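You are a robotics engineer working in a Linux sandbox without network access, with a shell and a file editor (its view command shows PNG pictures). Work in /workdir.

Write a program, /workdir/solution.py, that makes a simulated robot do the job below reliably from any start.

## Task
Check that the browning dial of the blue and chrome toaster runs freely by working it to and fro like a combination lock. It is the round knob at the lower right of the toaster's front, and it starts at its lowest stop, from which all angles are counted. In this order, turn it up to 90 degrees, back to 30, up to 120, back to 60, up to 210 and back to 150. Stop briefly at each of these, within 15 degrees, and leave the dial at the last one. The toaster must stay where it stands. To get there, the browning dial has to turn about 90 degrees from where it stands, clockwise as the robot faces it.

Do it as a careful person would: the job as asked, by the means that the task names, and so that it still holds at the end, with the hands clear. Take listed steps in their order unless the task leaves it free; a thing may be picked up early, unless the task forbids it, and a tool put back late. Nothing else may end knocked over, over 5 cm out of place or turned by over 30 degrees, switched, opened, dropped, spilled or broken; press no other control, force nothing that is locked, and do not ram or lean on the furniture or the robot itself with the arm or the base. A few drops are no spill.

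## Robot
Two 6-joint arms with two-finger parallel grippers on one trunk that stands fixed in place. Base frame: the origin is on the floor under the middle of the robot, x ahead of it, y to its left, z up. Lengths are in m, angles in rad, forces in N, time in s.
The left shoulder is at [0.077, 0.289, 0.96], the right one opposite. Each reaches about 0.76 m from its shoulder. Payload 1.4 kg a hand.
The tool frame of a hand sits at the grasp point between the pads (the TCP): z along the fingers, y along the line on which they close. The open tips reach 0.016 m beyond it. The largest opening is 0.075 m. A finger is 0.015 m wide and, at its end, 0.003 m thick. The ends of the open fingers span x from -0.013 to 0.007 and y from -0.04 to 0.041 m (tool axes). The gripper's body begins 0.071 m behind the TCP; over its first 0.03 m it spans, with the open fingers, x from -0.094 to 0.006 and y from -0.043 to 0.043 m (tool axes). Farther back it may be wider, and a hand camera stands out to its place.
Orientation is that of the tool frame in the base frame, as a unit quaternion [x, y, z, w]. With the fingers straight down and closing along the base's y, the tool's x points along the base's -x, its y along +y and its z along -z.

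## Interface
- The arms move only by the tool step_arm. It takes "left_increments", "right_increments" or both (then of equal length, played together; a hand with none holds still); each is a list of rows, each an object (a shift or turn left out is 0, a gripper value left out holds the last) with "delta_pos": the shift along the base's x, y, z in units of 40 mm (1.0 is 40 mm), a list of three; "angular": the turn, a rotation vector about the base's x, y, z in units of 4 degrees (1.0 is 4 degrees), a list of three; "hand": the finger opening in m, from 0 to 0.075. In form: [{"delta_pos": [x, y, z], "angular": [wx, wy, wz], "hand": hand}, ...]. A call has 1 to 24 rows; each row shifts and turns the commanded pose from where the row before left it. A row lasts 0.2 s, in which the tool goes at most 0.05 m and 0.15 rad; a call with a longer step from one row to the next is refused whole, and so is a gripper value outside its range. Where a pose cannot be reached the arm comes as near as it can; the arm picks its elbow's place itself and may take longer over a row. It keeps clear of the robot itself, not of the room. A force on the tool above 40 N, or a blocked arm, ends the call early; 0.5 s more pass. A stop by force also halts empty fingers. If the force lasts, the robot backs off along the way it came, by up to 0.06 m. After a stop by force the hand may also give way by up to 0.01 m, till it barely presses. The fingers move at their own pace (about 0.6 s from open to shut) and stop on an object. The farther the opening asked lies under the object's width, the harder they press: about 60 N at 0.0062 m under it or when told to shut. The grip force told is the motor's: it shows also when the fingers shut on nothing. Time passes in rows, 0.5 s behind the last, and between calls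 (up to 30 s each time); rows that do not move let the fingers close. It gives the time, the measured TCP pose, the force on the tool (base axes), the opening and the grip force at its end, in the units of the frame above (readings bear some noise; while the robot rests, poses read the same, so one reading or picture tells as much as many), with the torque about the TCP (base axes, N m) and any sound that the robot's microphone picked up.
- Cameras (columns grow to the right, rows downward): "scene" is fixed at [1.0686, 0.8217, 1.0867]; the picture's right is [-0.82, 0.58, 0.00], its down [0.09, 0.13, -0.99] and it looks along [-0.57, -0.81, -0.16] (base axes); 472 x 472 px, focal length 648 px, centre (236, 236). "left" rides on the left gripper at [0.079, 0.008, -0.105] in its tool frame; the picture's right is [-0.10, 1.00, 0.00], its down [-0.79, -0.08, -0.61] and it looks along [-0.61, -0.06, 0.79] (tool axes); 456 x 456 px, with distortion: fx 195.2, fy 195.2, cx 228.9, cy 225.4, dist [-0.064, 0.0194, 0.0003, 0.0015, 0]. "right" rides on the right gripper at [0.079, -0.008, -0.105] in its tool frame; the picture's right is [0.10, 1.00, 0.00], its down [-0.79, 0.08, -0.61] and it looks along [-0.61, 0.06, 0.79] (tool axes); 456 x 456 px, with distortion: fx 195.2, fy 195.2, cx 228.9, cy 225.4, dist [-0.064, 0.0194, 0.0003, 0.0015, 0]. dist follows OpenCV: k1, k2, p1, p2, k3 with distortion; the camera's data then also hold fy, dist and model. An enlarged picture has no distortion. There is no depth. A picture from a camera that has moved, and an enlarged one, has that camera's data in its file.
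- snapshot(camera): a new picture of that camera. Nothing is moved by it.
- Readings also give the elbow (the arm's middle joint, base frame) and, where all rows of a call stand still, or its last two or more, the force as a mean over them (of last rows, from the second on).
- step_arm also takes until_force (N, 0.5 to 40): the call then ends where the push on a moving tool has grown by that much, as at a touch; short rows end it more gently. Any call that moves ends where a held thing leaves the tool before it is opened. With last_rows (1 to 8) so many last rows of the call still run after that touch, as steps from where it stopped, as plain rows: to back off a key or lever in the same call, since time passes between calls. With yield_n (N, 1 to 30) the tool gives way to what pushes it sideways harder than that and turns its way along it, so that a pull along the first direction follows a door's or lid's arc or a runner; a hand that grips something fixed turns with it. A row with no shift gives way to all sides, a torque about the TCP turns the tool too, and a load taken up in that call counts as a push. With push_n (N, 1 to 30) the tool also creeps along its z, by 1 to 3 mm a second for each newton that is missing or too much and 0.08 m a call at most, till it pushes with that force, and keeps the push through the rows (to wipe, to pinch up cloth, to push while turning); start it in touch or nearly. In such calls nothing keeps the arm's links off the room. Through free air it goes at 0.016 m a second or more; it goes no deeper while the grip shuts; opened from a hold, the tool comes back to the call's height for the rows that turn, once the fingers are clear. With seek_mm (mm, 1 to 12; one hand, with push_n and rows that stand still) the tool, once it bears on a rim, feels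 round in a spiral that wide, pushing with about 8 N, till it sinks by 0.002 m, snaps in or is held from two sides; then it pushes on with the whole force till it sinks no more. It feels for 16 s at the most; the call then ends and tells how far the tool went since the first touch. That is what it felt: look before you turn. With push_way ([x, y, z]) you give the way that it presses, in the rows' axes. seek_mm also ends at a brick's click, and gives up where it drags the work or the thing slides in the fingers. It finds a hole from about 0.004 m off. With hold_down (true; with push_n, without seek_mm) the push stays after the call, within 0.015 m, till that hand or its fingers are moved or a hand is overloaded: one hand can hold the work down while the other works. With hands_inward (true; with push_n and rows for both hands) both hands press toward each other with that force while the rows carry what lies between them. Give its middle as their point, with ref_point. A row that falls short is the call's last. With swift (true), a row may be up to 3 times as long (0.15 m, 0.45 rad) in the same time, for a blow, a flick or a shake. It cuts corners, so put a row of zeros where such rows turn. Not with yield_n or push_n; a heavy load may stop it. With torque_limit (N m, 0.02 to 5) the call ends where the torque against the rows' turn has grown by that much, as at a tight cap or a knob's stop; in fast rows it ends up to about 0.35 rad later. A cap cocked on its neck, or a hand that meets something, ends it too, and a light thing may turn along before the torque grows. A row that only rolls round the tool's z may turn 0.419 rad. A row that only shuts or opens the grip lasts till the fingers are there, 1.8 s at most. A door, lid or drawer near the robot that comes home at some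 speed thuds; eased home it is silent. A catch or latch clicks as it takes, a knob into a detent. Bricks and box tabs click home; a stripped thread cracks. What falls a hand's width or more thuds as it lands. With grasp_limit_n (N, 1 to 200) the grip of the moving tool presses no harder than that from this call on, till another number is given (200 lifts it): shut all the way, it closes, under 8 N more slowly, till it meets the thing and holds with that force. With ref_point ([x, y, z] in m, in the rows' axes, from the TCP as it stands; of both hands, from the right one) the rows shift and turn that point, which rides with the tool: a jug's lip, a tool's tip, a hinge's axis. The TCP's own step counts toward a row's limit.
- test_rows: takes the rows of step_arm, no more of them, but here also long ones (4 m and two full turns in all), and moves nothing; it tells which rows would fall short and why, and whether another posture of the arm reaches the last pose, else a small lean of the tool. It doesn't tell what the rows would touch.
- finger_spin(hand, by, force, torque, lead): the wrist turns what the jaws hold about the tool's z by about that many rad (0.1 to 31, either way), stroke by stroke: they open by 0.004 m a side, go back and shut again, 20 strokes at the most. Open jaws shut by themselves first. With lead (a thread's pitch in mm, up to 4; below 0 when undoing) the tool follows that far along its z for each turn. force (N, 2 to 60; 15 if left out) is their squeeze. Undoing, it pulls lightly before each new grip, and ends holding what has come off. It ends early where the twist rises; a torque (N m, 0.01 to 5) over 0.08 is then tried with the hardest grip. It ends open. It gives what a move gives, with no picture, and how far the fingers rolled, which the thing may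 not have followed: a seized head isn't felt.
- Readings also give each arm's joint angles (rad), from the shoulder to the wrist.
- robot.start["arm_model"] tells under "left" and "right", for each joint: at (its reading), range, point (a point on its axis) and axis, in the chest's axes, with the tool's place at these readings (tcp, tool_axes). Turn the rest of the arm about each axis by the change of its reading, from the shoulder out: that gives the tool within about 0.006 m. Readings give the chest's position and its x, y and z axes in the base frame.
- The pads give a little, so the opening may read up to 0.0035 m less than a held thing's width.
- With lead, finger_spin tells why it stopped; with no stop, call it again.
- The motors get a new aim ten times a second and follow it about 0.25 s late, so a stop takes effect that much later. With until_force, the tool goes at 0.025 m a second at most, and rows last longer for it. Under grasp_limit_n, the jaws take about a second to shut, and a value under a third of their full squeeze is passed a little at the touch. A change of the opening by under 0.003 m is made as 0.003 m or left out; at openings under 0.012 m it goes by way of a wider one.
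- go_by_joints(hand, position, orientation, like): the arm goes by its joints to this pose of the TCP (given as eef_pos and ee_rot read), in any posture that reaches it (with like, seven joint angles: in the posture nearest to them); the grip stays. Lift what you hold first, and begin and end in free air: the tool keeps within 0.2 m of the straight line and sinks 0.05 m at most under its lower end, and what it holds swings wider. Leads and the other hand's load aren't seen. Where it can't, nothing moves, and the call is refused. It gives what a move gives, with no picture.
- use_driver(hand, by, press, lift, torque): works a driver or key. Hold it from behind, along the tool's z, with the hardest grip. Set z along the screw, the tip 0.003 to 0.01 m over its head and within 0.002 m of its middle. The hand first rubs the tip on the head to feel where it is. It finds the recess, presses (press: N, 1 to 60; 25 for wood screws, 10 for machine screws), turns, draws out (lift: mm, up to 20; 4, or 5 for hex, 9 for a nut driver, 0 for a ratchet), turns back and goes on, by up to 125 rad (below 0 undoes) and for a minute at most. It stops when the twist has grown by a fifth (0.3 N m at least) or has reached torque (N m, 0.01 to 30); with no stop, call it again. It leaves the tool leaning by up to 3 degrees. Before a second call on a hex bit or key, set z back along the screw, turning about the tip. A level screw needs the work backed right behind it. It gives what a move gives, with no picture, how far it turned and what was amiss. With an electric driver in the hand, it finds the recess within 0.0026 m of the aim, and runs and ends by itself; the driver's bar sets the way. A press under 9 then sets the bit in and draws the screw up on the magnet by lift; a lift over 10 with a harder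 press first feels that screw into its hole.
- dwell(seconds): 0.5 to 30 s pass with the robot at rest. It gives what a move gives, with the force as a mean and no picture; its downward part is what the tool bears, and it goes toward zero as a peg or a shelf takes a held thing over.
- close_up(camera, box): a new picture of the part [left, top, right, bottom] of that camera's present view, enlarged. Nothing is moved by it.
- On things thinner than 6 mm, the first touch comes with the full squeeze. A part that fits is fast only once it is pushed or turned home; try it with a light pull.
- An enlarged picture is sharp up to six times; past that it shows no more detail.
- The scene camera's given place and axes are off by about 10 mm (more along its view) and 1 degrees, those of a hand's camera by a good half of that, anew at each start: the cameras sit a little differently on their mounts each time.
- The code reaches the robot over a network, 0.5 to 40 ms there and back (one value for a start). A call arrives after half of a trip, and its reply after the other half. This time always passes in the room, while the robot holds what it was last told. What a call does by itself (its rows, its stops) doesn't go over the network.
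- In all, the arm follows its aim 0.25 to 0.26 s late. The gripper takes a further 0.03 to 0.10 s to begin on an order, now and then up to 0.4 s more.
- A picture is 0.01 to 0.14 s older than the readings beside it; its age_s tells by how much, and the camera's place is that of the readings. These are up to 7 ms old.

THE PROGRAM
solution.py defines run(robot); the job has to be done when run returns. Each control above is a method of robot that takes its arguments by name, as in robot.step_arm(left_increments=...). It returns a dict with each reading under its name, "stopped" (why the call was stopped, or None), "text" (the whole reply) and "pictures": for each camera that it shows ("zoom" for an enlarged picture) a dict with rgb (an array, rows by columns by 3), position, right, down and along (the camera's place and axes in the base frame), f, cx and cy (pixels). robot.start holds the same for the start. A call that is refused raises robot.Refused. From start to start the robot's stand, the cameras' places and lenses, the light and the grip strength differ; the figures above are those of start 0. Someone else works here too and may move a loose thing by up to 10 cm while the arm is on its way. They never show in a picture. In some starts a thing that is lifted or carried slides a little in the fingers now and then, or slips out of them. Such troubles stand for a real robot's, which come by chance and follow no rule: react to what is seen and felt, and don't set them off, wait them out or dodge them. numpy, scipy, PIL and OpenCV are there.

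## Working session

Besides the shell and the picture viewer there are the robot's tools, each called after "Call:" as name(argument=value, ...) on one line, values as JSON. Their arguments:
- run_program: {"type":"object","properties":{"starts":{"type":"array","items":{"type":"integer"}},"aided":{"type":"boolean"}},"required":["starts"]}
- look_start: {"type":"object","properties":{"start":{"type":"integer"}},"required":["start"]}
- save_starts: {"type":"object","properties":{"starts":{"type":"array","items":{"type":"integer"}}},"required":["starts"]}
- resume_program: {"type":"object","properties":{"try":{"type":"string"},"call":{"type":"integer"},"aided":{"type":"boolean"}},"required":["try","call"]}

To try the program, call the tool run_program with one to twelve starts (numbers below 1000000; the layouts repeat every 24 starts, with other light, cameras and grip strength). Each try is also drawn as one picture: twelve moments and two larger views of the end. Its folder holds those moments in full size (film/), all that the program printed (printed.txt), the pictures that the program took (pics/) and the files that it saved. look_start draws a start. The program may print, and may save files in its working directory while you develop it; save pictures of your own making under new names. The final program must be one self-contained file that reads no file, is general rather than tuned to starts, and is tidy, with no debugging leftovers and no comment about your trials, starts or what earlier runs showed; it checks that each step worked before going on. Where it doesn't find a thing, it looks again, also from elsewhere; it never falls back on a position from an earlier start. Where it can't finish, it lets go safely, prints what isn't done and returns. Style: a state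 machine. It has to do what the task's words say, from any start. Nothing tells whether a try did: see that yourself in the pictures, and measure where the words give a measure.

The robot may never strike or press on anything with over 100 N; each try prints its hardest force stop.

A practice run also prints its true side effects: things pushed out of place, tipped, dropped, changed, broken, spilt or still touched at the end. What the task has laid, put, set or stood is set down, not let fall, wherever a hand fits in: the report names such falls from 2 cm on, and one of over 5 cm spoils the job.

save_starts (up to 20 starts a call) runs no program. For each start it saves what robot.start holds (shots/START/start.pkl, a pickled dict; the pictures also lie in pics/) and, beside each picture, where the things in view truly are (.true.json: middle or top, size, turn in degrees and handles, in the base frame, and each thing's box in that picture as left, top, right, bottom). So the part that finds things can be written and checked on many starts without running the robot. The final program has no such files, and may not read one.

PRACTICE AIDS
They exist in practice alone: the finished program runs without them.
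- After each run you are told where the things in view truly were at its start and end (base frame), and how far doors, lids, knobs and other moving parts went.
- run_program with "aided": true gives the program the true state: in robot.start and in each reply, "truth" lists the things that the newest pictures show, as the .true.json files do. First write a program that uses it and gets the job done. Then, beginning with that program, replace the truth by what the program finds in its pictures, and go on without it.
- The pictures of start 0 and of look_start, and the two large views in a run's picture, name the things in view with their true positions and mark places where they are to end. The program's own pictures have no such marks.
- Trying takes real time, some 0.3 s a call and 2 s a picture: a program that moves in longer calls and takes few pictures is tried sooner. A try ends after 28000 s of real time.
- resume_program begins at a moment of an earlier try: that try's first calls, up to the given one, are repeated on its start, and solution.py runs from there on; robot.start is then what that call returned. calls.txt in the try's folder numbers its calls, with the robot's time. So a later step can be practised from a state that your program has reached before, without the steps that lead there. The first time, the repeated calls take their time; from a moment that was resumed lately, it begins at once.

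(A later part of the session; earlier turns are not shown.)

```bash
cd /workdir && cat solution.py
```

```text
"""Works the toaster's browning dial to and fro with the left hand, like a combination lock.

The hand camera finds the toaster's front panel by its outline and steers the fingers onto the
knob. The dial is turned in short strokes, and its pointer is read after each of them.

Poses are 4 x 4 matrices, lengths are in m, and dial angles and rolls are in degrees, clockwise.
The panel's frame lies where the dial's axis meets the panel: x right, y up, z toward the robot.
"""
import itertools

import cv2
import numpy as np
from numpy.linalg import inv, norm
from scipy.spatial.transform import Rotation

# The job
STOPS = (90, 30, 120, 60, 210, 150)
TOLERANCE = 15
SHORT_OF_STOP, PAST_STOP = 5, 10        # how far off a reading may be for a stop to count
PAUSE = 1.5                             # seconds at each stop
TOASTER_LEEWAY = 0.025

# The toaster, in the panel's frame
PANEL_MIDDLE = -0.038                   # x
TABLE_LEVEL = -0.049                    # y
KNOB_MIDDLE, KNOB_FACE = 0.0113, 0.0143  # z
KNOB_WIDTH = 0.0245
POINTER_AT_ZERO = -125                  # from straight up

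# The hand, in the tool's frame
PAD = np.array([-0.001, 0.0, 0.0125])   # the point that is brought to the knob's middle
FINGERTIPS = np.array([0.0, 0.0, 0.016])
BODY = np.array([(x, y, z) for y in (-0.047, 0.047)
                 for x, z in ((0.006, -0.057), (0.006, -0.101), (-0.094, -0.101), (-0.094, -0.071))])
CAMERA_RADIUS = 0.022
FINGER_VIEW = [98, 60, 358, 320]        # parts of the hand camera's picture
PANEL_VIEW = [98, 15, 358, 275]

# Handling
JOINT_FRICTION = np.radians([0.15, 0.97, 0.42, 0.3, 0.24, 0.26])  # how far each joint trails its aim
WIDE_OPEN, OPEN = 0.075, 0.042
GRIP_FORCE = 10
STROKE = 24                             # the longest turn in one grip
LEAST_EASE, AMPLE_EASE = 0.034, 0.058   # see Linkage.ease
CLOSE_BY, WELL_BACK = 0.015, 0.03       # stations of the pads before the knob
PANEL_GAP, TABLE_GAP = 0.0032, 0.01     # the least room that the hand leaves

UP = np.array([0.0, 0.0, 1.0])
DARK, BLUE = 0, 1
ELBOW = 2


class Trouble(Exception):
    """A step did not work."""


# ---------------------------------------------------------------------------------- geometry

def unit(vectors):
    return vectors / norm(vectors, axis=-1, keepdims=True)


def pose(rotation=np.eye(3), shift=(0.0, 0.0, 0.0)):
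    place = np.eye(4)
    place[:3, :3], place[:3, 3] = rotation, shift
    return place


def turn(axis, degrees):
    return pose(Rotation.from_euler(axis, degrees, degrees=True).as_matrix())


def slide(x, y, z):
    return pose(shift=(x, y, z))


def twist(six):
    return pose(Rotation.from_rotvec(six[3:]).as_matrix(), six[:3])


def carry(place, points):
    return np.asarray(points) @ place[:3, :3].T + place[:3, 3]


def gap(start, end):
    """The shift and the rotation vector that lead from one pose to another."""
    return np.r_[end[:3, 3] - start[:3, 3], Rotation.from_matrix(end[:3, :3] @ start[:3, :3].T).as_rotvec()]


def upright(origin, normal):
    """A frame with its z along the normal and its y upward."""
    z = unit(np.asarray(normal, float))
    x = unit(np.cross(UP, z))
    return pose(np.c_[x, np.cross(z, x), z], origin)


def tool_pose(reply):
    return pose(Rotation.from_quat(reply["left_ee_rot"]).as_matrix(), reply["left_eef_pos"])


def camera_pose(picture):
    axes = Rotation.from_matrix(np.c_[picture["right"], picture["down"], picture["along"]])
    return pose(axes.as_matrix(), picture["position"])


# ------------------------------------------------------------------------------------ vision

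class Edges:
    """Short pieces of an outline: middle, direction, the way to the marked side and its tint."""

    def __init__(self):
        self.points, self.along, self.inward = np.empty((3, 0, 3))
        self.tint = np.empty(0, int)

    def add(self, points, along, inward, tint):
        self.points = np.r_[self.points, points]
        self.along = np.r_[self.along, np.broadcast_to(along, points.shape)]
        self.inward = np.r_[self.inward, np.broadcast_to(inward, points.shape)]
        self.tint = np.r_[self.tint, np.full(len(points), tint)]

    def line(self, start, end, inward, count, tint=DARK):
        points = np.linspace(start, end, count + 2)[1:-1]
        self.add(points, unit(np.subtract(end, start)), inward, tint)

    def ring(self, middle, radius, count):
        angles = np.linspace(0, 2 * np.pi, count, endpoint=False)
        outward = np.c_[np.cos(angles), np.sin(angles), np.zeros(count)]
        self.add(middle + radius * outward, np.cross(UP, outward), -outward, DARK)


def panel_edges():
    """The toaster's front: two blue trims, the lever's slot, the plinth and three buttons."""
    edges, mid = Edges(), PANEL_MIDDLE
    for side in (-1, 1):
        edges.line((mid + side * 0.0717, -0.032, 0), (mid + side * 0.0714, 0.093, 0), (side, 0, 0), 41, BLUE)
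        edges.line((mid + side * 0.00344, 0.0135, 0), (mid + side * 0.00344, 0.067, 0), (-side, 0, 0), 17)
    edges.line((mid - 0.003, 0.0132, 0), (mid + 0.003, 0.0132, 0), (0, 1, 0), 3)
    edges.line((mid - 0.071, -0.0341, -0.0007), (mid + 0.071, -0.0341, -0.0007), (0, -1, 0), 46)
    for height in (-0.0195, 0.0045, 0.0285):
        edges.ring((-0.07375, height, -0.0004), 0.00723, 14)
    return edges


def finger_section(width, side, level):
    """Corners of a finger's cross-section (0 tip, 1 kink, 2 shoulder, 3 root): two inner, two outer."""
    z, far, thick = ((0.016, -0.0065, 0.0029), (-0.0111, -0.0258, 0.0075),
                     (-0.04, -0.0465, 0.0195), (-0.071, -0.0686, 0.03))[level]
    return np.array([(x, side * (width / 2 + y), z) for y in (0, thick) for x in (0.006, far)])


def finger_edges(width):
    """The outline of both fingers as the hand camera sees it."""
    edges = Edges()
    for side in (-1, 1):
        tip, kink, shoulder = (finger_section(width, side, level) for level in range(3))
        edges.line(tip[0], tip[1], (0, side, 0), 6)
        edges.line(tip[1], (kink[1] + shoulder[1]) / 2, (0, side, 0), 16)
        edges.line(tip[2], kink[2], (0, -side, 0), 10)
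        edges.line(kink[2], shoulder[2], (0, -side, 0), 12)
    return edges


PANEL = panel_edges()


class Picture:
    """An undistorted picture. Points and poses handed to it are in the camera's frame."""

    def __init__(self, data):
        self.focal, self.centre = data["f"], np.array([data["cx"], data["cy"]])
        rgb = cv2.GaussianBlur(np.asarray(data["rgb"], np.float32), (0, 0), 0.8)
        self.grey = rgb.mean(axis=2)
        self.light = self.grey + 0.15 * self.grey.mean() + 2
        self.layers = np.dstack([-self.grey, rgb[..., 2] - 0.7 * (rgb[..., 0] + rgb[..., 1]), self.light])
        self.clear = np.ones(self.grey.shape, np.uint8)

    def project(self, points):
        return points[..., :2] / np.maximum(points[..., 2:], 1e-3) * self.focal + self.centre

    @staticmethod
    def sample(layer, pixels, outside=cv2.BORDER_REPLICATE):
        at = np.asarray(pixels, np.float32).reshape(len(pixels), -1, 2)
        values = cv2.remap(layer, at, None, cv2.INTER_LINEAR, borderMode=outside)
        return values.reshape(pixels.shape[:-1] + layer.shape[2:])

    def shows(self, pixels):
        return self.sample(self.clear, pixels, cv2.BORDER_CONSTANT) > 0

    def mask_hand(self, tool, width):
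        """Leaves out what the gripper hides."""
        parts = [np.r_[finger_section(width, side, level), finger_section(width, side, level + 1)]
                 for side in (-1, 1) for level in range(3)]
        for part in parts + [BODY]:
            pixels = self.project(carry(tool, part)).astype(np.int32)
            cv2.fillConvexPoly(self.clear, cv2.convexHull(pixels), 0)
        self.clear = cv2.erode(self.clear, np.ones((7, 7), np.uint8))

    def trace(self, edges, place):
        """Where the edges lie in the picture: pixel, step along and normal toward the marked side."""
        at = self.project(carry(place, edges.points))
        along, inward = (self.project(carry(place, edges.points + 0.001 * way)) - at
                         for way in (edges.along, edges.inward))
        normal = unit(along[:, ::-1] * [1, -1])
        return at, along, normal * np.sign(np.sum(normal * inward, axis=1, keepdims=True))

    def find_edges(self, edges, place, reach):
        """The best step in tint within reach (pixels) of each edge: pixel, normal, strength, visible."""
        at, along, normal = self.trace(edges, place)
        steps, rows = np.arange(-reach - 1, reach + 2), np.arange(len(at))
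        grid = (at[:, None, None] + normal[:, None, None] * steps[:, None, None]
                + along[:, None, None] * np.linspace(-1, 1, 5)[:, None])
        values = self.sample(self.layers, grid).mean(axis=2)
        slope = np.gradient(values[rows, :, edges.tint], axis=1) / values[..., 2].mean(axis=1, keepdims=True)
        peak = 1 + np.argmax(slope[:, 1:-1] * np.exp(-0.5 * (steps[1:-1] / reach) ** 2), axis=1)
        before, top, after = (slope[rows, peak + k] for k in (-1, 0, 1))
        offset = steps[peak] + np.clip(0.5 * (after - before) / np.maximum(2 * top - before - after, 1e-6), -1, 1)
        return at + normal * offset[:, None], normal, np.clip(top / 0.1, 0, 1), self.shows(at)


def fit_pose(pictures, edges, start, guess, shift_doubt, turn_doubt):
    """Lays the edges onto the pictures, from start and drawn toward guess.

    Gives the share of the edges that is found, and their pose.
    """
    prior = np.repeat([shift_doubt, turn_doubt], 3) ** -2.0
    change = gap(np.eye(4), inv(guess) @ start)
    for reach in (8, 8, 5, 3, 3):
        found = [picture.find_edges(edges, guess @ twist(change), reach) for picture in pictures]
        pixels, normals, strength, visible = (np.concatenate(column) for column in zip(*found))

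        def misses(six):
            points = carry(guess @ twist(six), edges.points)
            return np.sum((np.concatenate([p.project(points) for p in pictures]) - pixels) * normals, axis=1)

        for _ in range(5):
            miss = misses(change)
            jacobian = np.column_stack([(misses(change + step) - miss) / 1e-5 for step in 1e-5 * np.eye(6)])
            weighted = jacobian.T * visible * strength / (1 + (2.5 * miss / reach) ** 2) ** 2
            change = change - np.linalg.solve(weighted @ jacobian + np.diag(prior), weighted @ miss + prior * change)
    support = np.sum(visible * strength * (np.abs(misses(change)) < 1.0)) / max(visible.sum(), 0.5 * len(visible))
    return support, guess @ twist(change)


def find_fingers(pictures, width, guess):
    """The tool's true pose before the camera, and how well the pictures bear it out."""
    edges, steps = finger_edges(width), np.arange(-0.02, 0.0201, 0.002)
    shifts = np.array(list(itertools.product(steps, repeat=3)))
    scores = np.zeros(len(shifts))
    for picture in pictures:
        normal = picture.trace(edges, guess)[2]
        pixels = picture.project(carry(guess, edges.points) + shifts[:, None])
        smooth = cv2.GaussianBlur(picture.light, (0, 0), 1.5)
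        outside, inside = (picture.sample(smooth, pixels + step * normal) for step in (-3.5, 3.5))
        scores += np.tanh(3 * (outside - inside) / (outside + inside)).mean(axis=1)
    return fit_pose(pictures, edges, slide(*shifts[np.argmax(scores)]) @ guess, guess, 0.008, 0.008)


def match_panel(picture, plane, span, cell):
    """Slides the panel's outline over a plane, up to span each way. Gives the best few (score, pose)."""
    low = PANEL.points[:, :2].min(axis=0)
    cells = np.round((PANEL.points[:, :2] - low) / cell).astype(int)
    votes = np.c_[PANEL.inward[:, :2] * (PANEL.tint == DARK)[:, None], PANEL.inward[:, 0] * (PANEL.tint == BLUE)]
    stencil = np.zeros((*(cells.max(axis=0) + 1)[::-1], 3), np.float32)
    np.add.at(stencil, (cells[:, 1], cells[:, 0]), votes / len(cells))

    margin = round(span / cell)
    left, bottom = low - margin * cell
    lens = np.array([[picture.focal, 0, picture.centre[0]], [0, picture.focal, picture.centre[1]], [0, 0, 1]])
    warp = lens @ plane[:3, [0, 1, 3]] @ np.array([[cell, 0, left], [0, cell, bottom], [0, 0, 1]])
    size = (stencil.shape[1] + 2 * margin, stencil.shape[0] + 2 * margin)
    flat = cv2.warpPerspective(np.dstack([picture.layers, picture.clear]), warp, size,
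                               flags=cv2.INTER_LINEAR | cv2.WARP_INVERSE_MAP)
    dark, blue, light, clear = cv2.split(cv2.GaussianBlur(flat, (0, 0), 1.0))
    gain = (clear > 0.95) / (1.2 * light + 1e-3)
    slopes = [cv2.Sobel(layer, -1, dx, 1 - dx) * gain for layer, dx in ((dark, 1), (dark, 0), (blue, 1))]
    scores = cv2.matchTemplate(np.tanh(np.dstack(slopes)).astype(np.float32), stencil, cv2.TM_CCORR)
    rows, columns = np.nonzero(scores == cv2.dilate(scores, np.ones((5, 5), np.uint8)))
    return [(scores[rows[k], columns[k]], plane @ slide((columns[k] - margin) * cell, (rows[k] - margin) * cell, 0))
            for k in np.argsort(-scores[rows, columns])[:3]]


def best_matches(picture, hits, count):
    """The poses of the best hits whose outlines differ in the picture."""
    places, outlines = [], []
    for _, place in sorted(hits, key=lambda hit: -hit[0]):
        outline = picture.project(carry(place, PANEL.points))
        if len(places) < count and all(norm(outline - other, axis=1).mean() > 5 for other in outlines):
            places.append(place)
            outlines.append(outline)
    return places


def find_panel_near(picture, guess, doubt):
    """The panel's pose within about doubt (m) of the guess, and how well the picture bears it out."""
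    depths, turn_doubt = np.arange(-2, 3) * 0.04 * norm(guess[:3, 3]), 1.2 * doubt
    hits = []
    for depth, roll in itertools.product(depths, np.degrees([-turn_doubt, 0, turn_doubt])):
        hits += match_panel(picture, guess @ slide(0, 0, depth) @ turn("z", roll), doubt, 0.0015)
    fits = [fit_pose([picture], PANEL, start, guess, doubt / 2, turn_doubt)
            for start in best_matches(picture, hits, 6) + [guess]]
    return max(fits, key=lambda fit: fit[0])


def find_panel_anywhere(picture, camera):
    """Looks for an upright panel that roughly faces the camera, whose pose in the room is given."""
    ray = camera[:3, :3] @ unit(np.r_[(np.array(picture.grey.shape) / 2 - picture.centre) / picture.focal, 1])
    hits = []
    for distance, yaw, roll in itertools.product(np.geomspace(0.28, 0.75, 15), range(-45, 46, 15), (-3, 3)):
        plane = upright(camera[:3, 3] + distance * ray, ray * [-1, -1, 0]) @ turn("y", yaw) @ turn("z", roll)
        hits += match_panel(picture, inv(camera) @ plane, 0.6 * distance, 0.0025)
    fits = [find_panel_near(picture, place, 0.05) for place in best_matches(picture, hits, 4)]
    return max(fits, key=lambda fit: fit[0])


def pointer_scores(picture, panel):
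    """How well the dark bar on the knob's face fits each dial angle from 0 to 359."""
    bearing = np.radians(np.arange(360) + POINTER_AT_ZERO)
    outward = np.c_[np.sin(bearing), np.cos(bearing), np.zeros(360)][:, None, None]
< truncated lines 319-390 >
...= np.zeros(6), np.zeros(6)

    def note(self, reply):
        self.place, self.width = tool_pose(reply), reply["left_width"]
        read = np.array(reply["left_joint angles"])[self.linkage.driven]
        steady = self.linkage.inverse(self.place, read)
        self.joints = read if steady is None else steady

    def send(self, rows, **options):
        reply = self.robot.step_arm(left_increments=rows, **options)
        self.note(reply)
        if reply["stopped"]:
            self.aim, self.way = self.place, np.zeros(6)
            raise Trouble(f"the arm was stopped ({reply['stopped']})")

    def joint_path(self, target, speed, least_ease):
        """Joint angles along the straight way to a pose, one set a row.

        Near full stretch the hand strays from its readings, so the steps shorten and the way ends early.
        """
        step, path, share = gap(self.place, target), [self.joints], 0.0
        stride = speed / max(norm(step[:3]) / 0.02, norm(step[3:]) / 0.1, speed)
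        while share < 1:
            ease = self.linkage.ease(path[-1])
            swing = np.linalg.solve(self.linkage.forward(path[-1])[1], step)
            share = min(1.0, share + min(stride, 7 * max(ease, LEAST_EASE) ** 2 / (abs(swing[ELBOW]) + 1e-9)))
            rotation = Rotation.from_rotvec(share * step[3:]).as_matrix() @ self.place[:3, :3]
            goal = self.linkage.inverse(pose(rotation, self.place[:3, 3] + share * step[:3]), path[-1], 0.03)
            if goal is None:
                raise Trouble("the way is out of the arm's reach")
            if self.linkage.ease(goal) < min(ease, least_ease):
                break
            path.append(goal)
        return path

    def move(self, target, speed=1.0, free=True):
        """Goes straight to a pose. In free air it stops short of full stretch and learns how the joints sag."""
        path, passed, rows = self.joint_path(target, speed, LEAST_EASE if free else 0.0), self.joints, []
        for goal in path[1:]:
            moving = np.abs(goal - passed) > 0.001
            self.way = np.where(moving, np.sign(goal - passed), self.way)
            passed = np.where(moving, goal, passed)
            aim = self.linkage.forward(goal + self.sag + self.way * JOINT_FRICTION)[0]
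            step, self.aim = gap(self.aim, aim), aim
            parts = int(max(norm(step[:3]) / 0.045, norm(step[3:]) / 0.14)) + 1
            rows += parts * [{"delta_pos": (step[:3] / parts / 0.04).tolist(),
                              "angular": (np.degrees(step[3:]) / parts / 4).tolist()}]
        for first in range(0, len(rows), 24):
            self.send(rows[first:first + 24])
        if free:
            self.sag += 0.3 * np.clip(path[-1] - self.joints, -0.02, 0.02)

    def set_fingers(self, width):
        self.send([{"hand": width}], grasp_limit_n=GRIP_FORCE)

    def wait(self, seconds):
        self.note(self.robot.dwell(seconds=seconds))


class Hold:
    """A way to hold the knob: the hand's skew and tilt against the dial's axis, and its roll at mid-stroke.

    At roll 0 the camera hangs below the fingers; at 90 it is left of them, where it sees most of the panel.
    The pads' seat is the knob's middle, or further out where a slanted finger would graze the panel.
    """

    def __init__(self, skew, tilt, middle):
        self.skew, self.tilt, self.middle = skew, tilt, middle
        self.attitude = turn("y", tilt) @ turn("x", skew) @ slide(*-PAD)
        tips = carry(self.attitude, [finger_section(OPEN, side, 0) for side in (-1, 1)])
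        self.seat = max(KNOB_MIDDLE, tips[..., 2].max() + PANEL_GAP)

    def tool(self, roll, back=0.0):
        """The tool's pose in the panel's frame."""
        return slide(0, 0, self.seat + back) @ turn("x", 180) @ turn("z", 90 + roll) @ self.attitude

    def merit(self, arm, panel, lens):
        """Counts for ease of reach and a little against slant. A hold that does not fit in has none."""
        eases = [AMPLE_EASE]
        for roll in (self.middle - STROKE / 2, self.middle, self.middle + STROKE / 2):
            tool = self.tool(roll)
            if min(carry(tool, lens)[1] - CAMERA_RADIUS, carry(tool, BODY)[:, 1].min()) < TABLE_LEVEL + TABLE_GAP:
                return 0.0
            joints = arm.linkage.inverse(panel @ tool, arm.joints, 0.1)
            if joints is None:
                return 0.0
            eases.append(arm.linkage.ease(joints))
        return min(eases) - 1e-3 * self.skew + 1e-4 * self.tilt - 2e-5 * abs(self.middle - 75)


def plan_hold(arm, panel, lens):
    holds = itertools.starmap(Hold, itertools.product((8, 10, 12), range(-10, 11, 5), range(66, 92, 2)))
    best = max(holds, key=lambda hold: hold.merit(arm, panel, lens))
    if best.merit(arm, panel, lens) <= 0:
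        raise Trouble("the knob is out of the hand's reach")
    return best


# --------------------------------------------------------------------------------------- job

class Job:
    """The state machine. Each state is a method that returns the next state, or None at the end.

    search > calibrate > approach > read > decide
    decide > engage > grip > stroke > read       while the dial is short of its next stop
    decide > rest > decide                       at a stop
    decide > verify                              after the last stop
    Trouble in any state > recover > search, or give_up
    """

    def __init__(self, robot):
        self.robot, self.arm = robot, Arm(robot)
        self.mount = inv(self.arm.place) @ camera_pose(robot.start["pictures"]["left"])
        self.panel = self.first_place = self.hold = None
        self.stops, self.angle, self.way = list(STOPS), 0.0, 1
        self.roll = self.amount = 0.0
        self.strokes_left, self.retries_left = 70, 5

    def run(self):
        state = self.search
        while state:
            try:
                state = state()
            except (Trouble, self.robot.Refused) as trouble:
                print(f"Trouble in {state.__name__}: {trouble}")
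                state = self.give_up if state == self.recover else self.recover

    # Moving

    def hand(self):
        """The tool's pose in the panel's frame."""
        return inv(self.panel) @ self.arm.place

    def gaze(self, eye, target):
        """Brings the camera to eye, hanging below the hand, with the fingertips before the target."""
        lens = self.mount[:3, 3]
        ahead = unit(FINGERTIPS - lens)
        side = unit(np.cross(ahead, np.cross([0, -1, 0], ahead)))
        sight = pose(np.c_[side, np.cross(-ahead, side), -ahead], lens)
        self.arm.move(upright(eye, np.subtract(eye, target)) @ inv(sight))

    def hover(self, back, up=0.0, speed=1.0):
        """Brings the pads this far before and above the knob."""
        self.arm.move(self.panel @ slide(0, up, 0) @ self.hold.tool(self.roll, back), speed)

    def advance(self, back, aside, along):
        """Goes forward along the dial's axis. Tells whether the pads are seen to arrive within these bounds."""
        self.hover(back, speed=0.2)
        miss = self.see_pads() - back * UP
        if norm(miss[:2]) < aside and miss[2] > along:
            self.arm.move(self.panel @ slide(0, 0, -miss[2]) @ self.hand(), speed=0.2)
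            miss = self.see_pads() - back * UP
        return norm(miss[:2]) < aside and abs(miss[2]) < along

    def back_away(self):
        """Lets go, draws the fingers off the knob and lifts the hand."""
        if self.arm.width < OPEN - 0.003:
            self.arm.set_fingers(OPEN)
        if self.panel is not None and carry(self.hand(), PAD)[2] < 0.1:
            for up, back in ((0, 0.025), (0.08, 0.08)):
                self.arm.move(self.panel @ slide(0, up, back) @ self.hand(), speed=0.5)

    # Looking

    def camera(self):
        return self.arm.place @ self.mount

    def look(self, view):
        return Picture(self.robot.close_up(camera="left", box=view)["pictures"]["zoom"])

    def locate(self, doubt=0.012):
        """Corrects the panel's pose, as the arm's readings see it from here, by a new picture, and gives that."""
        picture = self.look(PANEL_VIEW)
        picture.mask_hand(inv(self.mount), self.arm.width)
        support, place = find_panel_near(picture, inv(self.camera()) @ self.panel, doubt)
        if support < 0.65:
            raise Trouble("the toaster is not where it was seen")
        self.panel = self.camera() @ place
        return picture

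    def survey(self):
        """Where the toaster stands, seen from well before it."""
        self.gaze(*carry(self.panel, [(-0.02, 0.16, 0.32), (-0.02, 0.12, 0)]))
        self.locate(doubt=0.06)
        return self.panel[:3, 3]

    def see_pads(self):
        """How far the pads are from their seat on the knob, in the panel's axes."""
        self.locate()
        return carry(self.hand(), PAD) - self.hold.seat * UP

    def see_pointer(self):
        picture = self.locate(doubt=0.02)
        return pointer_scores(picture, inv(self.camera()) @ self.panel)

    # States

    def search(self):
        """Looks over the room ahead from two places, three ways from each."""
        self.arm.set_fingers(WIDE_OPEN)
        shoulder = self.arm.linkage.points[1]
        for offset, bearing in itertools.product(((0.25, -0.14, 0.06), (0.33, -0.07, 0.1)), (-20, 15, -40)):
            eye = shoulder + offset
            try:
                self.gaze(eye, eye + carry(turn("z", bearing), (0.4, 0, -0.12)))
            except Trouble:
                continue
            support, place = find_panel_anywhere(self.look(FINGER_VIEW), self.camera())
            if support > 0.8:
                self.panel = self.camera() @ place
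                return self.calibrate
        print("The toaster is nowhere to be seen.")
        return self.give_up

    def calibrate(self):
        """Finds how the camera sits on the hand, from the fingers' outline against the table."""
        pictures = []
        for left, out in ((0.22, 0.19), (0.25, 0.25), (0.13, 0.12), (0.2, 0.1)):
            try:
                self.gaze(*carry(self.panel, [(-0.02, 0.18, 0.34), (-left, TABLE_LEVEL, out)]))
            except Trouble:
                continue
            pictures.append(self.look(FINGER_VIEW))
            support, tool = find_fingers(pictures, self.arm.width, inv(self.mount))
            if support > 0.75:
                self.mount = inv(tool)
                return self.approach
        raise Trouble("the fingers do not stand out in the picture")

    def approach(self):
        """Nears the knob in steps, with a look and a new choice of hold at each."""
        place = self.survey()
        if self.first_place is None:
            self.first_place = place
        self.arm.set_fingers(OPEN)
        for up, back in ((0.06, 0.11), (0.02, 0.05)):
            self.hold = plan_hold(self.arm, self.panel, self.mount[:3, 3])
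            self.roll = self.hold.middle
            self.hover(back, up)
            self.locate(doubt=0.04)
        return self.read

    def read(self):
        """Reads the pointer. Faint views of it are added up, and an unexpected angle has to be seen twice."""
        plausible, scores = [self.angle], np.zeros(360)
        for up, back in ((0.0, WELL_BACK), (0.02, 0.05), (0.045, 0.07), (0.06, 0.11)):
            self.hover(back, up, speed=0.4)
            scores += self.see_pointer()
            angle = pointer_angle(scores)
            if angle is None:
                continue
            if any(abs(angle - other) < TOLERANCE for other in plausible):
                self.angle = angle
                return self.decide
            plausible.append(angle)
            scores = np.zeros(360)
        raise Trouble("the dial's pointer cannot be made out")

    def decide(self):
        """Splits the way to the next stop into equal strokes and plans the first of them."""
        if not self.stops:
            return self.verify
        to_go = self.stops[0] - self.angle
        if -PAST_STOP <= to_go * self.way <= SHORT_OF_STOP:
            return self.rest
        if self.strokes_left == 0:
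            print("The dial does not follow the fingers.")
            return self.give_up
        strokes = max(1, np.ceil((abs(to_go) - SHORT_OF_STOP / 2) / STROKE))
        self.amount = np.clip(to_go / strokes, -STROKE, STROKE)
        self.roll = self.hold.middle - self.amount / 2
        return self.engage

    def engage(self):
        """Brings the fingers round the knob. Each attempt starts well back, so that no joint reverses near it."""
        for _ in range(4):
            self.hover(WELL_BACK, speed=0.6)
            if self.advance(CLOSE_BY, aside=0.006, along=0.004) and self.advance(0.0, aside=0.004, along=0.0025):
                return self.grip
        raise Trouble("the fingers do not get round the knob")

    def grip(self):
        self.arm.set_fingers(0.0)
        if abs(self.arm.width - KNOB_WIDTH) > 0.004:
            raise Trouble(f"the fingers closed to {self.arm.width:.4f} m, which is not the knob")
        return self.stroke

    def stroke(self):
        """Turns the hand about the dial's axis and lets go."""
        self.strokes_left -= 1
        self.arm.move(self.panel @ turn("z", -self.amount) @ self.hand(), speed=0.5, free=False)
        self.roll += self.amount
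        self.angle += self.amount
        self.arm.set_fingers(OPEN)
        return self.read

    def rest(self):
        self.arm.wait(PAUSE)
        stop = self.stops.pop(0)
        print(f"Stop at {stop} degrees: the dial reads {self.angle:.0f}.")
        self.way = -self.way
        return self.decide

    def verify(self):
        """Takes the hand clear, and checks that the dial and the toaster have stayed."""
        self.back_away()
        angle = pointer_angle(self.see_pointer())
        if angle is not None and abs(angle - STOPS[-1]) > PAST_STOP:
            self.stops, self.way = [STOPS[-1]], np.sign(STOPS[-1] - angle)
            raise Trouble(f"the dial seems to have moved to {angle:.0f} degrees")
        shift = norm(self.survey() - self.first_place)
        if shift > TOASTER_LEEWAY:
            print(f"All stops are made, but the toaster seems to stand {shift:.3f} m from where it stood.")
        else:
            print(f"Done: the dial stands at {self.angle:.0f} degrees, and the toaster has stayed.")
        return None

    def recover(self):
        if self.retries_left == 0:
            return self.give_up
        self.retries_left -= 1
        self.back_away()
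        return self.search

    def give_up(self):
        try:
            self.back_away()
        except (Trouble, self.robot.Refused) as trouble:
            print(f"The hand could not draw back: {trouble}")
        missing = f"the stops at {self.stops} degrees" if self.stops else "the last check"
        print(f"Not done: {missing}. The dial stands at about {self.angle:.0f} degrees.")
        return None


def run(robot):
    Job(robot).run()
```

View /workdir/runs/020_start207/film.png

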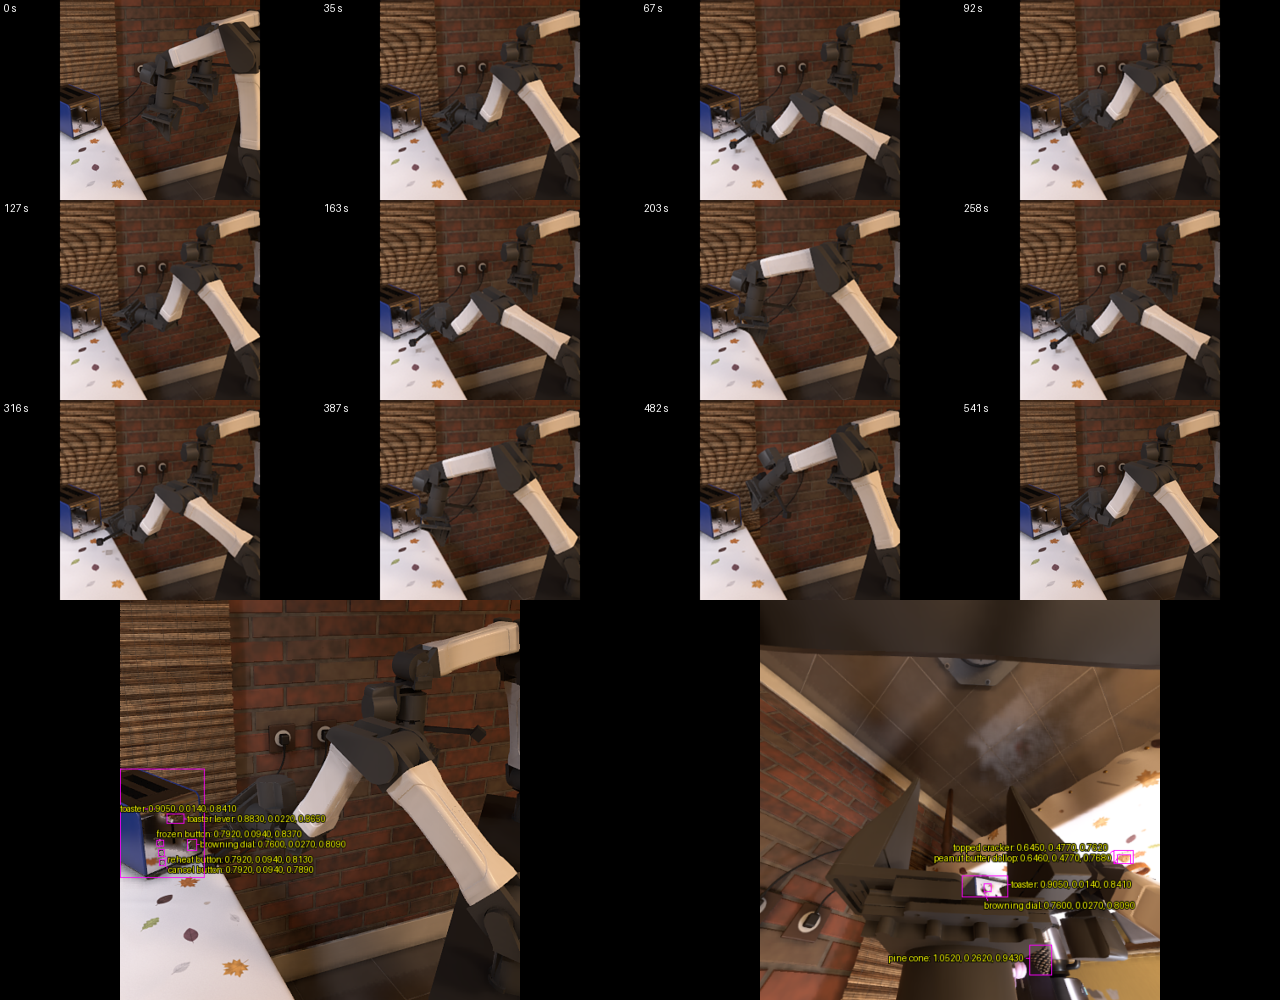

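View /workdir/runs/020_start212/film.png

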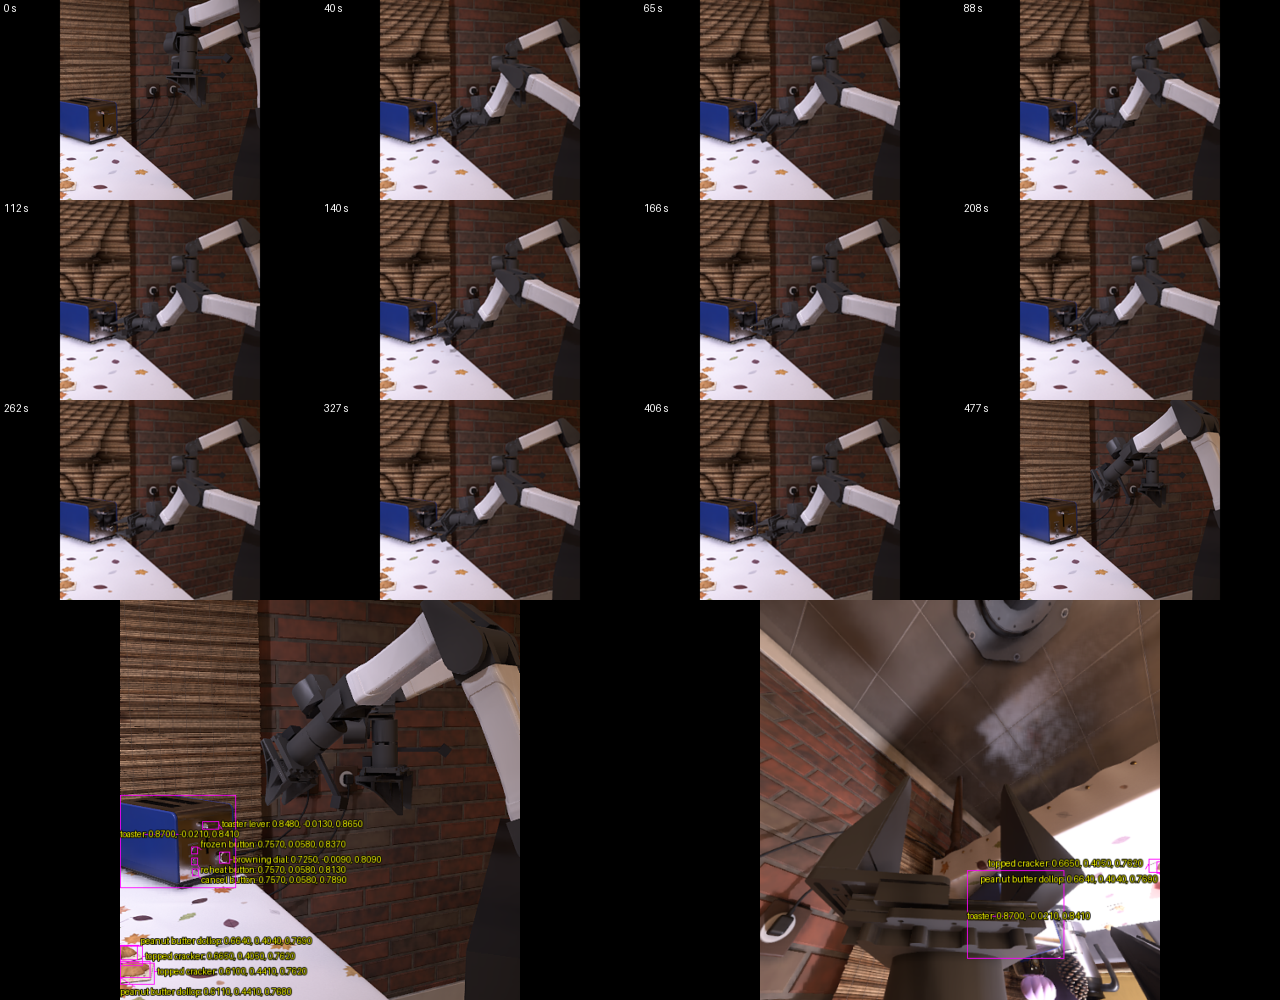

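```bash
cd /workdir && sed -n 315,395p solution.py; ls dev; ls runs; ls runs/020_start207/pics | head -20; ls runs/020_start207/pics | wc -l; head -c 3000 runs/020_start207/calls.txt
```

```text
def pointer_scores(picture, panel):
    """How well the dark bar on the knob's face fits each dial angle from 0 to 359."""
    bearing = np.radians(np.arange(360) + POINTER_AT_ZERO)
    outward = np.c_[np.sin(bearing), np.cos(bearing), np.zeros(360)][:, None, None]
    across = np.cross(UP, outward)
    points = (KNOB_FACE * UP + outward * np.linspace(0.0042, 0.0105, 10)[:, None, None]
              + across * np.arange(-7, 8)[:, None] * 0.0004)
    strip = picture.sample(picture.light, picture.project(carry(panel, points)))
    scores = []
    for middle in range(5, 10):
        bar = strip[..., middle - 1:middle + 2].mean(axis=2)
        sides = np.minimum(strip[..., middle - 5], strip[..., middle + 5])
        scores.append(np.tanh(4 * (sides - bar) / (sides + bar)).mean(axis=1))
    return np.max(scores, axis=0, initial=0.0)


def pointer_angle(scores):
    """The dial's angle (-55 to 305), or None where none stands out plainly."""
    best, offsets = np.argmax(scores), np.arange(-180, 180)
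    around = scores[(best + offsets) % 360]
    if scores[best] < max(0.4, 2 * around[np.abs(offsets) > 25].max()):
        return None
    angle = best + np.average(offsets, weights=np.maximum(around - 0.8 * scores[best], 0))
    return (angle + 55) % 360 - 55


# --------------------------------------------------------------------------------------- arm

class Linkage:
    """The left arm's kinematics."""

    def __init__(self, start):
        model = start["arm_model"]["left"]
        chest = pose(np.transpose(start["chest axes"]), start["chest position"])
        self.driven = norm(model["axis"], axis=1) > 0.5
        axes, points, self.home, self.limits = (np.array(model[key])[self.driven]
                                                for key in ("axis", "point", "at", "range"))
        self.axes, self.points = unit(axes @ chest[:3, :3].T), carry(chest, points)
        self.tool = chest @ pose(Rotation.from_matrix(np.transpose(model["tool_axes"])).as_matrix(), model["tcp"])

    def forward(self, joints):
        """The tool's pose and its Jacobian."""
        rotations = Rotation.from_rotvec(self.axes * (joints - self.home)[:, None]).as_matrix()
        place, axes, points = np.eye(4), [], []
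        for rotation, axis, point in zip(rotations, self.axes, self.points):
            axes.append(place[:3, :3] @ axis)
            points.append(carry(place, point))
            place = place @ pose(rotation, point - rotation @ point)
        place = place @ self.tool
        return place, np.c_[np.cross(axes, place[:3, 3] - points), axes].T

    def inverse(self, target, joints, margin=0.0):
        """The joint angles near the given ones that reach the target, or None."""
        for _ in range(30):
            joints = np.clip(joints, self.limits[:, 0] + margin, self.limits[:, 1] - margin)
            place, jacobian = self.forward(joints)
            miss = gap(place, target)
            if np.abs(miss).max() < 1e-5:
                return joints
            step = np.linalg.solve(jacobian.T @ jacobian + 1e-6 * np.eye(6), jacobian.T @ miss)
            joints = joints + step / max(1.0, np.abs(step).max() / 0.3)
        return None

    def ease(self, joints):
        """How freely the tool can move in its hardest direction. It falls to 0 at full stretch."""
        return np.linalg.svd(self.forward(joints)[1], compute_uv=False)[-1]


class Arm:
    """Moves the left arm. Each joint is aimed beyond its goal by what friction and sag hold it back."""

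    def __init__(self, robot):
        self.robot, self.linkage = robot, Linkage(robot.start)
        self.note(robot.start)
        self.aim = self.place
        self.sag, self.way = np.zeros(6), np.zeros(6)

    def note(self, reply):
        self.place, self.width = tool_pose(reply), reply["left_width"]
        read = np.array(reply["left_joint angles"])[self.linkage.driven]
        steady = self.linkage.inverse(self.place, read)
a.png
a6.py
a7.py
b.png
ba.pkl
build.sh
c.png
crop.png
data.py
drift.py
err.pkl
ev.py
ev2.py
ev3.py
ev4.py
ev5.py
exp1.py
exp2.py
fing.pkl
geo.py
job.py
job_v1.py
job_v2.py
job_v3.py
job_v4.py
job_v5.py
job_v6.py
kin.py
lag.py
lens.py
lib.py
main.py
main_v1.py
main_v2.py
main_v3.py
main_v4.py
main_v5.py
main_v6.py
mot0.py
plot.py
poses.pkl
ptr.py
q.py
q2.py
q3.py
q4.py
q5.py
q6.py
q7.py
q8.py
q9.py
s1.py
scenes0.png
scenes1.png
sheet.py
show.py
solution_v5_clean.py
solution_v6_clean.py
strokes.py
t1.py
t10.py
t11.py
t2.py
t3.py
t4.py
t5.py
t6.py
t7.py
t8.py
t9.py
tail.py
top.png
top11.png
top14.png
top16.png
top18.png
top2.png
top21.png
top22.png
views.py
vis.py
003_start0
004_start15
005_start0
005_start1
005_start13
005_start2
005_start20
005_start22
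005_start23
005_start5
005_start6
005_start7
005_start8
005_start9
006_start0
006_start1
006_start2
007_start0
007_start1
007_start2
008_start13
008_start23
008_start5
008_start7
009_start10
009_start11
009_start12
009_start14
009_start3
009_start4
010_start4
011_start4
012_start4
013_start4
014_start10
014_start16
014_start3
014_start4
014_start5
014_start7
015_start101
015_start102
015_start103
015_start104
015_start105
015_start106
015_start107
015_start108
015_start109
015_start110
015_start111
015_start112
016_start103
016_start106
016_start111
017_start111
018_start103
018_start106
018_start7
019_start103
019_start4
019_start7
020_start201
020_start202
020_start203
020_start204
020_start205
020_start206
020_start207
020_start208
020_start209
020_start210
020_start211
020_start212
000_left.json
000_left.png
000_right.json
000_right.png
000_scene.json
000_scene.png
003_zoom.json
003_zoom.png
006_zoom.json
006_zoom.png
008_zoom.json
008_zoom.png
013_zoom.json
013_zoom.png
016_zoom.json
016_zoom.png
018_zoom.json
018_zoom.png
022_zoom.json
022_zoom.png
190
1 0.8 s step_arm
2 3.0 s step_arm
3 3.0 s close_up
4 20.8 s step_arm
5 20.8 s close_up
6 24.6 s step_arm
7 24.6 s close_up
8 27.9 s step_arm
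9 35.4 s step_arm
10 35.4 s close_up
11 43.5 s step_arm
12 43.5 s close_up
13 46.2 s step_arm
14 46.2 s close_up
15 48.2 s step_arm
16 50.6 s step_arm
17 50.6 s close_up
18 53.7 s step_arm
19 53.7 s close_up
20 58.4 s step_arm
21 62.0 s step_arm
22 62.0 s close_up
23 62.7 s close_up
24 67.3 s step_arm
25 70.8 s step_arm
26 70.8 s close_up
27 71.4 s close_up
28 72.1 s close_up
29 76.7 s step_arm
30 80.3 s step_arm
31 80.4 s close_up
32 86.5 s step_arm
33 87.4 s step_arm
34 90.8 s step_arm
35 91.7 s step_arm
36 95.3 s step_arm
37 95.4 s close_up
38 111.8 s step_arm
39 111.8 s close_up
40 115.7 s step_arm
41 115.7 s close_up
42 119.2 s step_arm
43 126.9 s step_arm
44 126.9 s close_up
45 134.2 s step_arm
46 134.2 s close_up
47 136.8 s step_arm
48 136.8 s close_up
49 138.8 s step_arm
50 141.2 s step_arm
51 141.2 s close_up
52 144.0 s step_arm
53 144.0 s close_up
54 145.3 s step_arm
55 145.3 s close_up
56 150.3 s step_arm
57 153.7 s step_arm
58 153.7 s close_up
59 154.3 s close_up
60 154.9 s close_up
61 159.5 s step_arm
62 162.6 s step_arm
63 162.6 s close_up
64 167.6 s step_arm
65 171.4 s step_arm
66 171.4 s close_up
67 172.1 s close_up
68 172.8 s close_up
69 178.6 s step_arm
70 182.0 s step_arm
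71 182.9 s step_arm
72 186.5 s step_arm
73 186.5 s close_up
74 203.3 s step_arm
75 203.3 s close_up
76 207.4 s step_arm
77 207.5 s close_up
78 210.9 s step_arm
79 218.2 s step_arm
80 218.2 s close_up
81 225.6 s step_arm
82 225.6 s close_up
83 228.0 s step_arm
84 228.0 s close_up
85 230.1 s step_arm
86 232.5 s step_arm
87 232.5 s close_up
88 235.3 s step_arm
89 235.3 s close_up
90 240.2 s step_arm
91 243.6 s step_arm
92 243.6 s close_up
93 244.2 s close_up
94 249.1 s step_arm
95 252.6 s step_arm
96 252.6 s close_up
97 253.2 s close_up
98 258.1 s step_arm
99 261.7 s step_arm
100 261.7 s close_up
101 262.3 s close_up
102 268.4 s step_arm
103 269.1 s step_arm
104 272.6 s step_arm
105 273.5 s step_arm
106 276.9 s step_arm
107 276.9 s close_up
108 294.2 s step_arm
109 294.2 s close_up
110 298.4 s step_arm
111 298.4 s close_up
112 301.6 s step_arm
113 309.1 s step_arm
114 309.1 s close_up
115 315.9 s step_arm
116 315.9 s close_up
117 318.4 s step_arm
118 318.4 s close_up
119 320.4 s step_arm
120 323.0 s step_arm
121 323.0 s close_up
122 325.9 s step_arm
123 325.9 s close_up
124 326.5 s close_up
125 331.2 s step_arm
126 334.8 s step_arm
127 334.8 s close_up
128 335.5 s close_up
129 336.2 s close_up
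130 340.9 s step_arm
131 344.4 s step_arm
132 344.4 s close_up
133 344.9 s close_up
134 345.6 s close_up
135 350.4 s step_arm
136 354.0 s step_arm
137 354.0 s close_up
138 354.7 s close_up
139 355.3 s close_up
140 361.4 s step_arm
141 362.1 s step_arm
142 365.5 s step_arm
143 366.4 s step_arm
144 369.8 s step_arm
145 369.8 s close_up
146 386.6 s step_arm
147 386.6 s close_up
148 390.1 s step_arm
149 390.2 s close_up
150 393.6 s step_ar
```

```bash
cd /workdir && cat dev/build.sh; cat dev/show.py; cat dev/q7.py; ls runs/019_start4 runs/018_start* runs/017_start* runs/016_start*; cat dev/*log*.py 2>/dev/null | head -80
```

```text
cd /workdir; if [ "$1" = clean ]; then cat dev/main.py dev/job.py > solution.py; else cat dev/main.py dev/job.py dev/tail.py > solution.py; fi; python -c "import solution"
import sys,pickle,importlib.util;import numpy as np
sys.path.insert(0,'/workdir/dev')
from main import *
np.set_printoptions(precision=1,suppress=True,linewidth=190,floatmode='fixed')
def load(run): return pickle.load(open(f'/workdir/runs/{run}/log.pkl','rb'))
STATES='read engage search inspect calibrate approach align grip decide stroke rest release verify recover give_up'.split()
def show(run,lo=0,hi=1e9,follow=True):
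    LOG,start=load(run);n=0;tr='';sup=[];state='';F=''
    for e in LOG:
        if e[0]=='call':
            n+=1;state=next((f for f in e[2] if f in STATES),state);r=e[4]
            if 'left_ft_force' in r: F=f"F{np.array(r['left_ft_force'])} w{r['left_width']*1000:.1f}"
            if r.get('truth'):
                d=[x for x in r['truth'] if 'dial' in x['name']]
                if d: tr=f"true {d[0]['now']} {np.array(d[0]['centre'])*1000}"
        if not lo<=n<=hi: continue
        if e[0]=='call' and e[1]=='step_arm' and 'hand' in e[3]['left_increments'][0]: print(n,state,'hand',e[3]['left_increments'][0]['hand'],F,r['left_grasp_force'])
        if e[0]=='support': sup.append(round(float(e[1]),2))
        if e[0]=='fingers': print(n,'fingers',round(e[1],2))
        if e[0]=='print': print(n,'>>>',e[1],sup);sup=[]
        if e[0]=='follow' and follow: print(n,'   ',state,'miss',(carry(e[2],PAD)-carry(e[1],PAD))*1000,'sag',np.degrees(e[3]),e[4].astype(int),F)
        if e[0]=='locate':
            s=e[1];H=inv(s['panel'])@s['place'];att=''
            if s['sweep']:
                att=Rotation.from_matrix(((turn('x',180)@turn('z',90+s['roll'])).T@H)[:3,:3]).as_euler('YXZ',degrees=True)[:2]
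            print(n,state,'sup',sup,'pad',(carry(H,PAD)-KNOB_MIDDLE*UP)*1000,f"roll {s['roll'] or 0:.1f}",att,'panel',s['panel'][:3,3]*1000,tr);sup=[]
        if e[0]=='dial': print('        dial',e[1],f'{e[2]:.1f}')
    print([ (s[1]['sweep'][1][0],s[1]['sweep'][1][-1]) for s in LOG if s[0]=='locate' and s[1]['sweep']][-1])
if __name__=='__main__': show(sys.argv[1],*map(int,sys.argv[2:]))
import sys;sys.path.insert(0,'/workdir/dev')
from q5 import *
for run in sys.argv[1:]:
    R=[(q,qt,g) for n,q,qt,g in rows(run) if qt is not None and n>9]
    e=np.array([258*(qt[2]-q[2])*np.sin((q[2]-np.radians(14))/2) for q,qt,g in R]);G=np.median([g for _,_,g in R],axis=0)
    print(run,len(R),f'e {np.median(e):.1f} +- {e.std():.1f}','dpos',G[:3]*1000,'drot',np.degrees(G[3:]),f'{np.degrees(norm(G[3:])):.1f}','min q3r',np.degrees(min(q[2] for q,_,_ in R)).round(1),'dq',np.degrees(np.median([q-qt for q,qt,_ in R],axis=0)))
runs/016_start103:
calls.txt
film
film.png
log.pkl
pics
printed.txt
solution.py

runs/016_start106:
calls.txt
film
film.png
log.pkl
pics
printed.txt
solution.py

runs/016_start111:
calls.txt
film
film.png
log.pkl
pics
printed.txt
solution.py

runs/017_start111:
calls.txt
exp.pkl
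film
film.png
pics
printed.txt
solution.py

runs/018_start103:
calls.txt
film
film.png
log.pkl
pics
printed.txt
solution.py

runs/018_start106:
calls.txt
film
film.png
log.pkl
pics
printed.txt
solution.py

runs/018_start7:
calls.txt
film
film.png
log.pkl
pics
printed.txt
solution.py

runs/019_start4:
calls.txt
film
film.png
log.pkl
pics
printed.txt
solution.py
```

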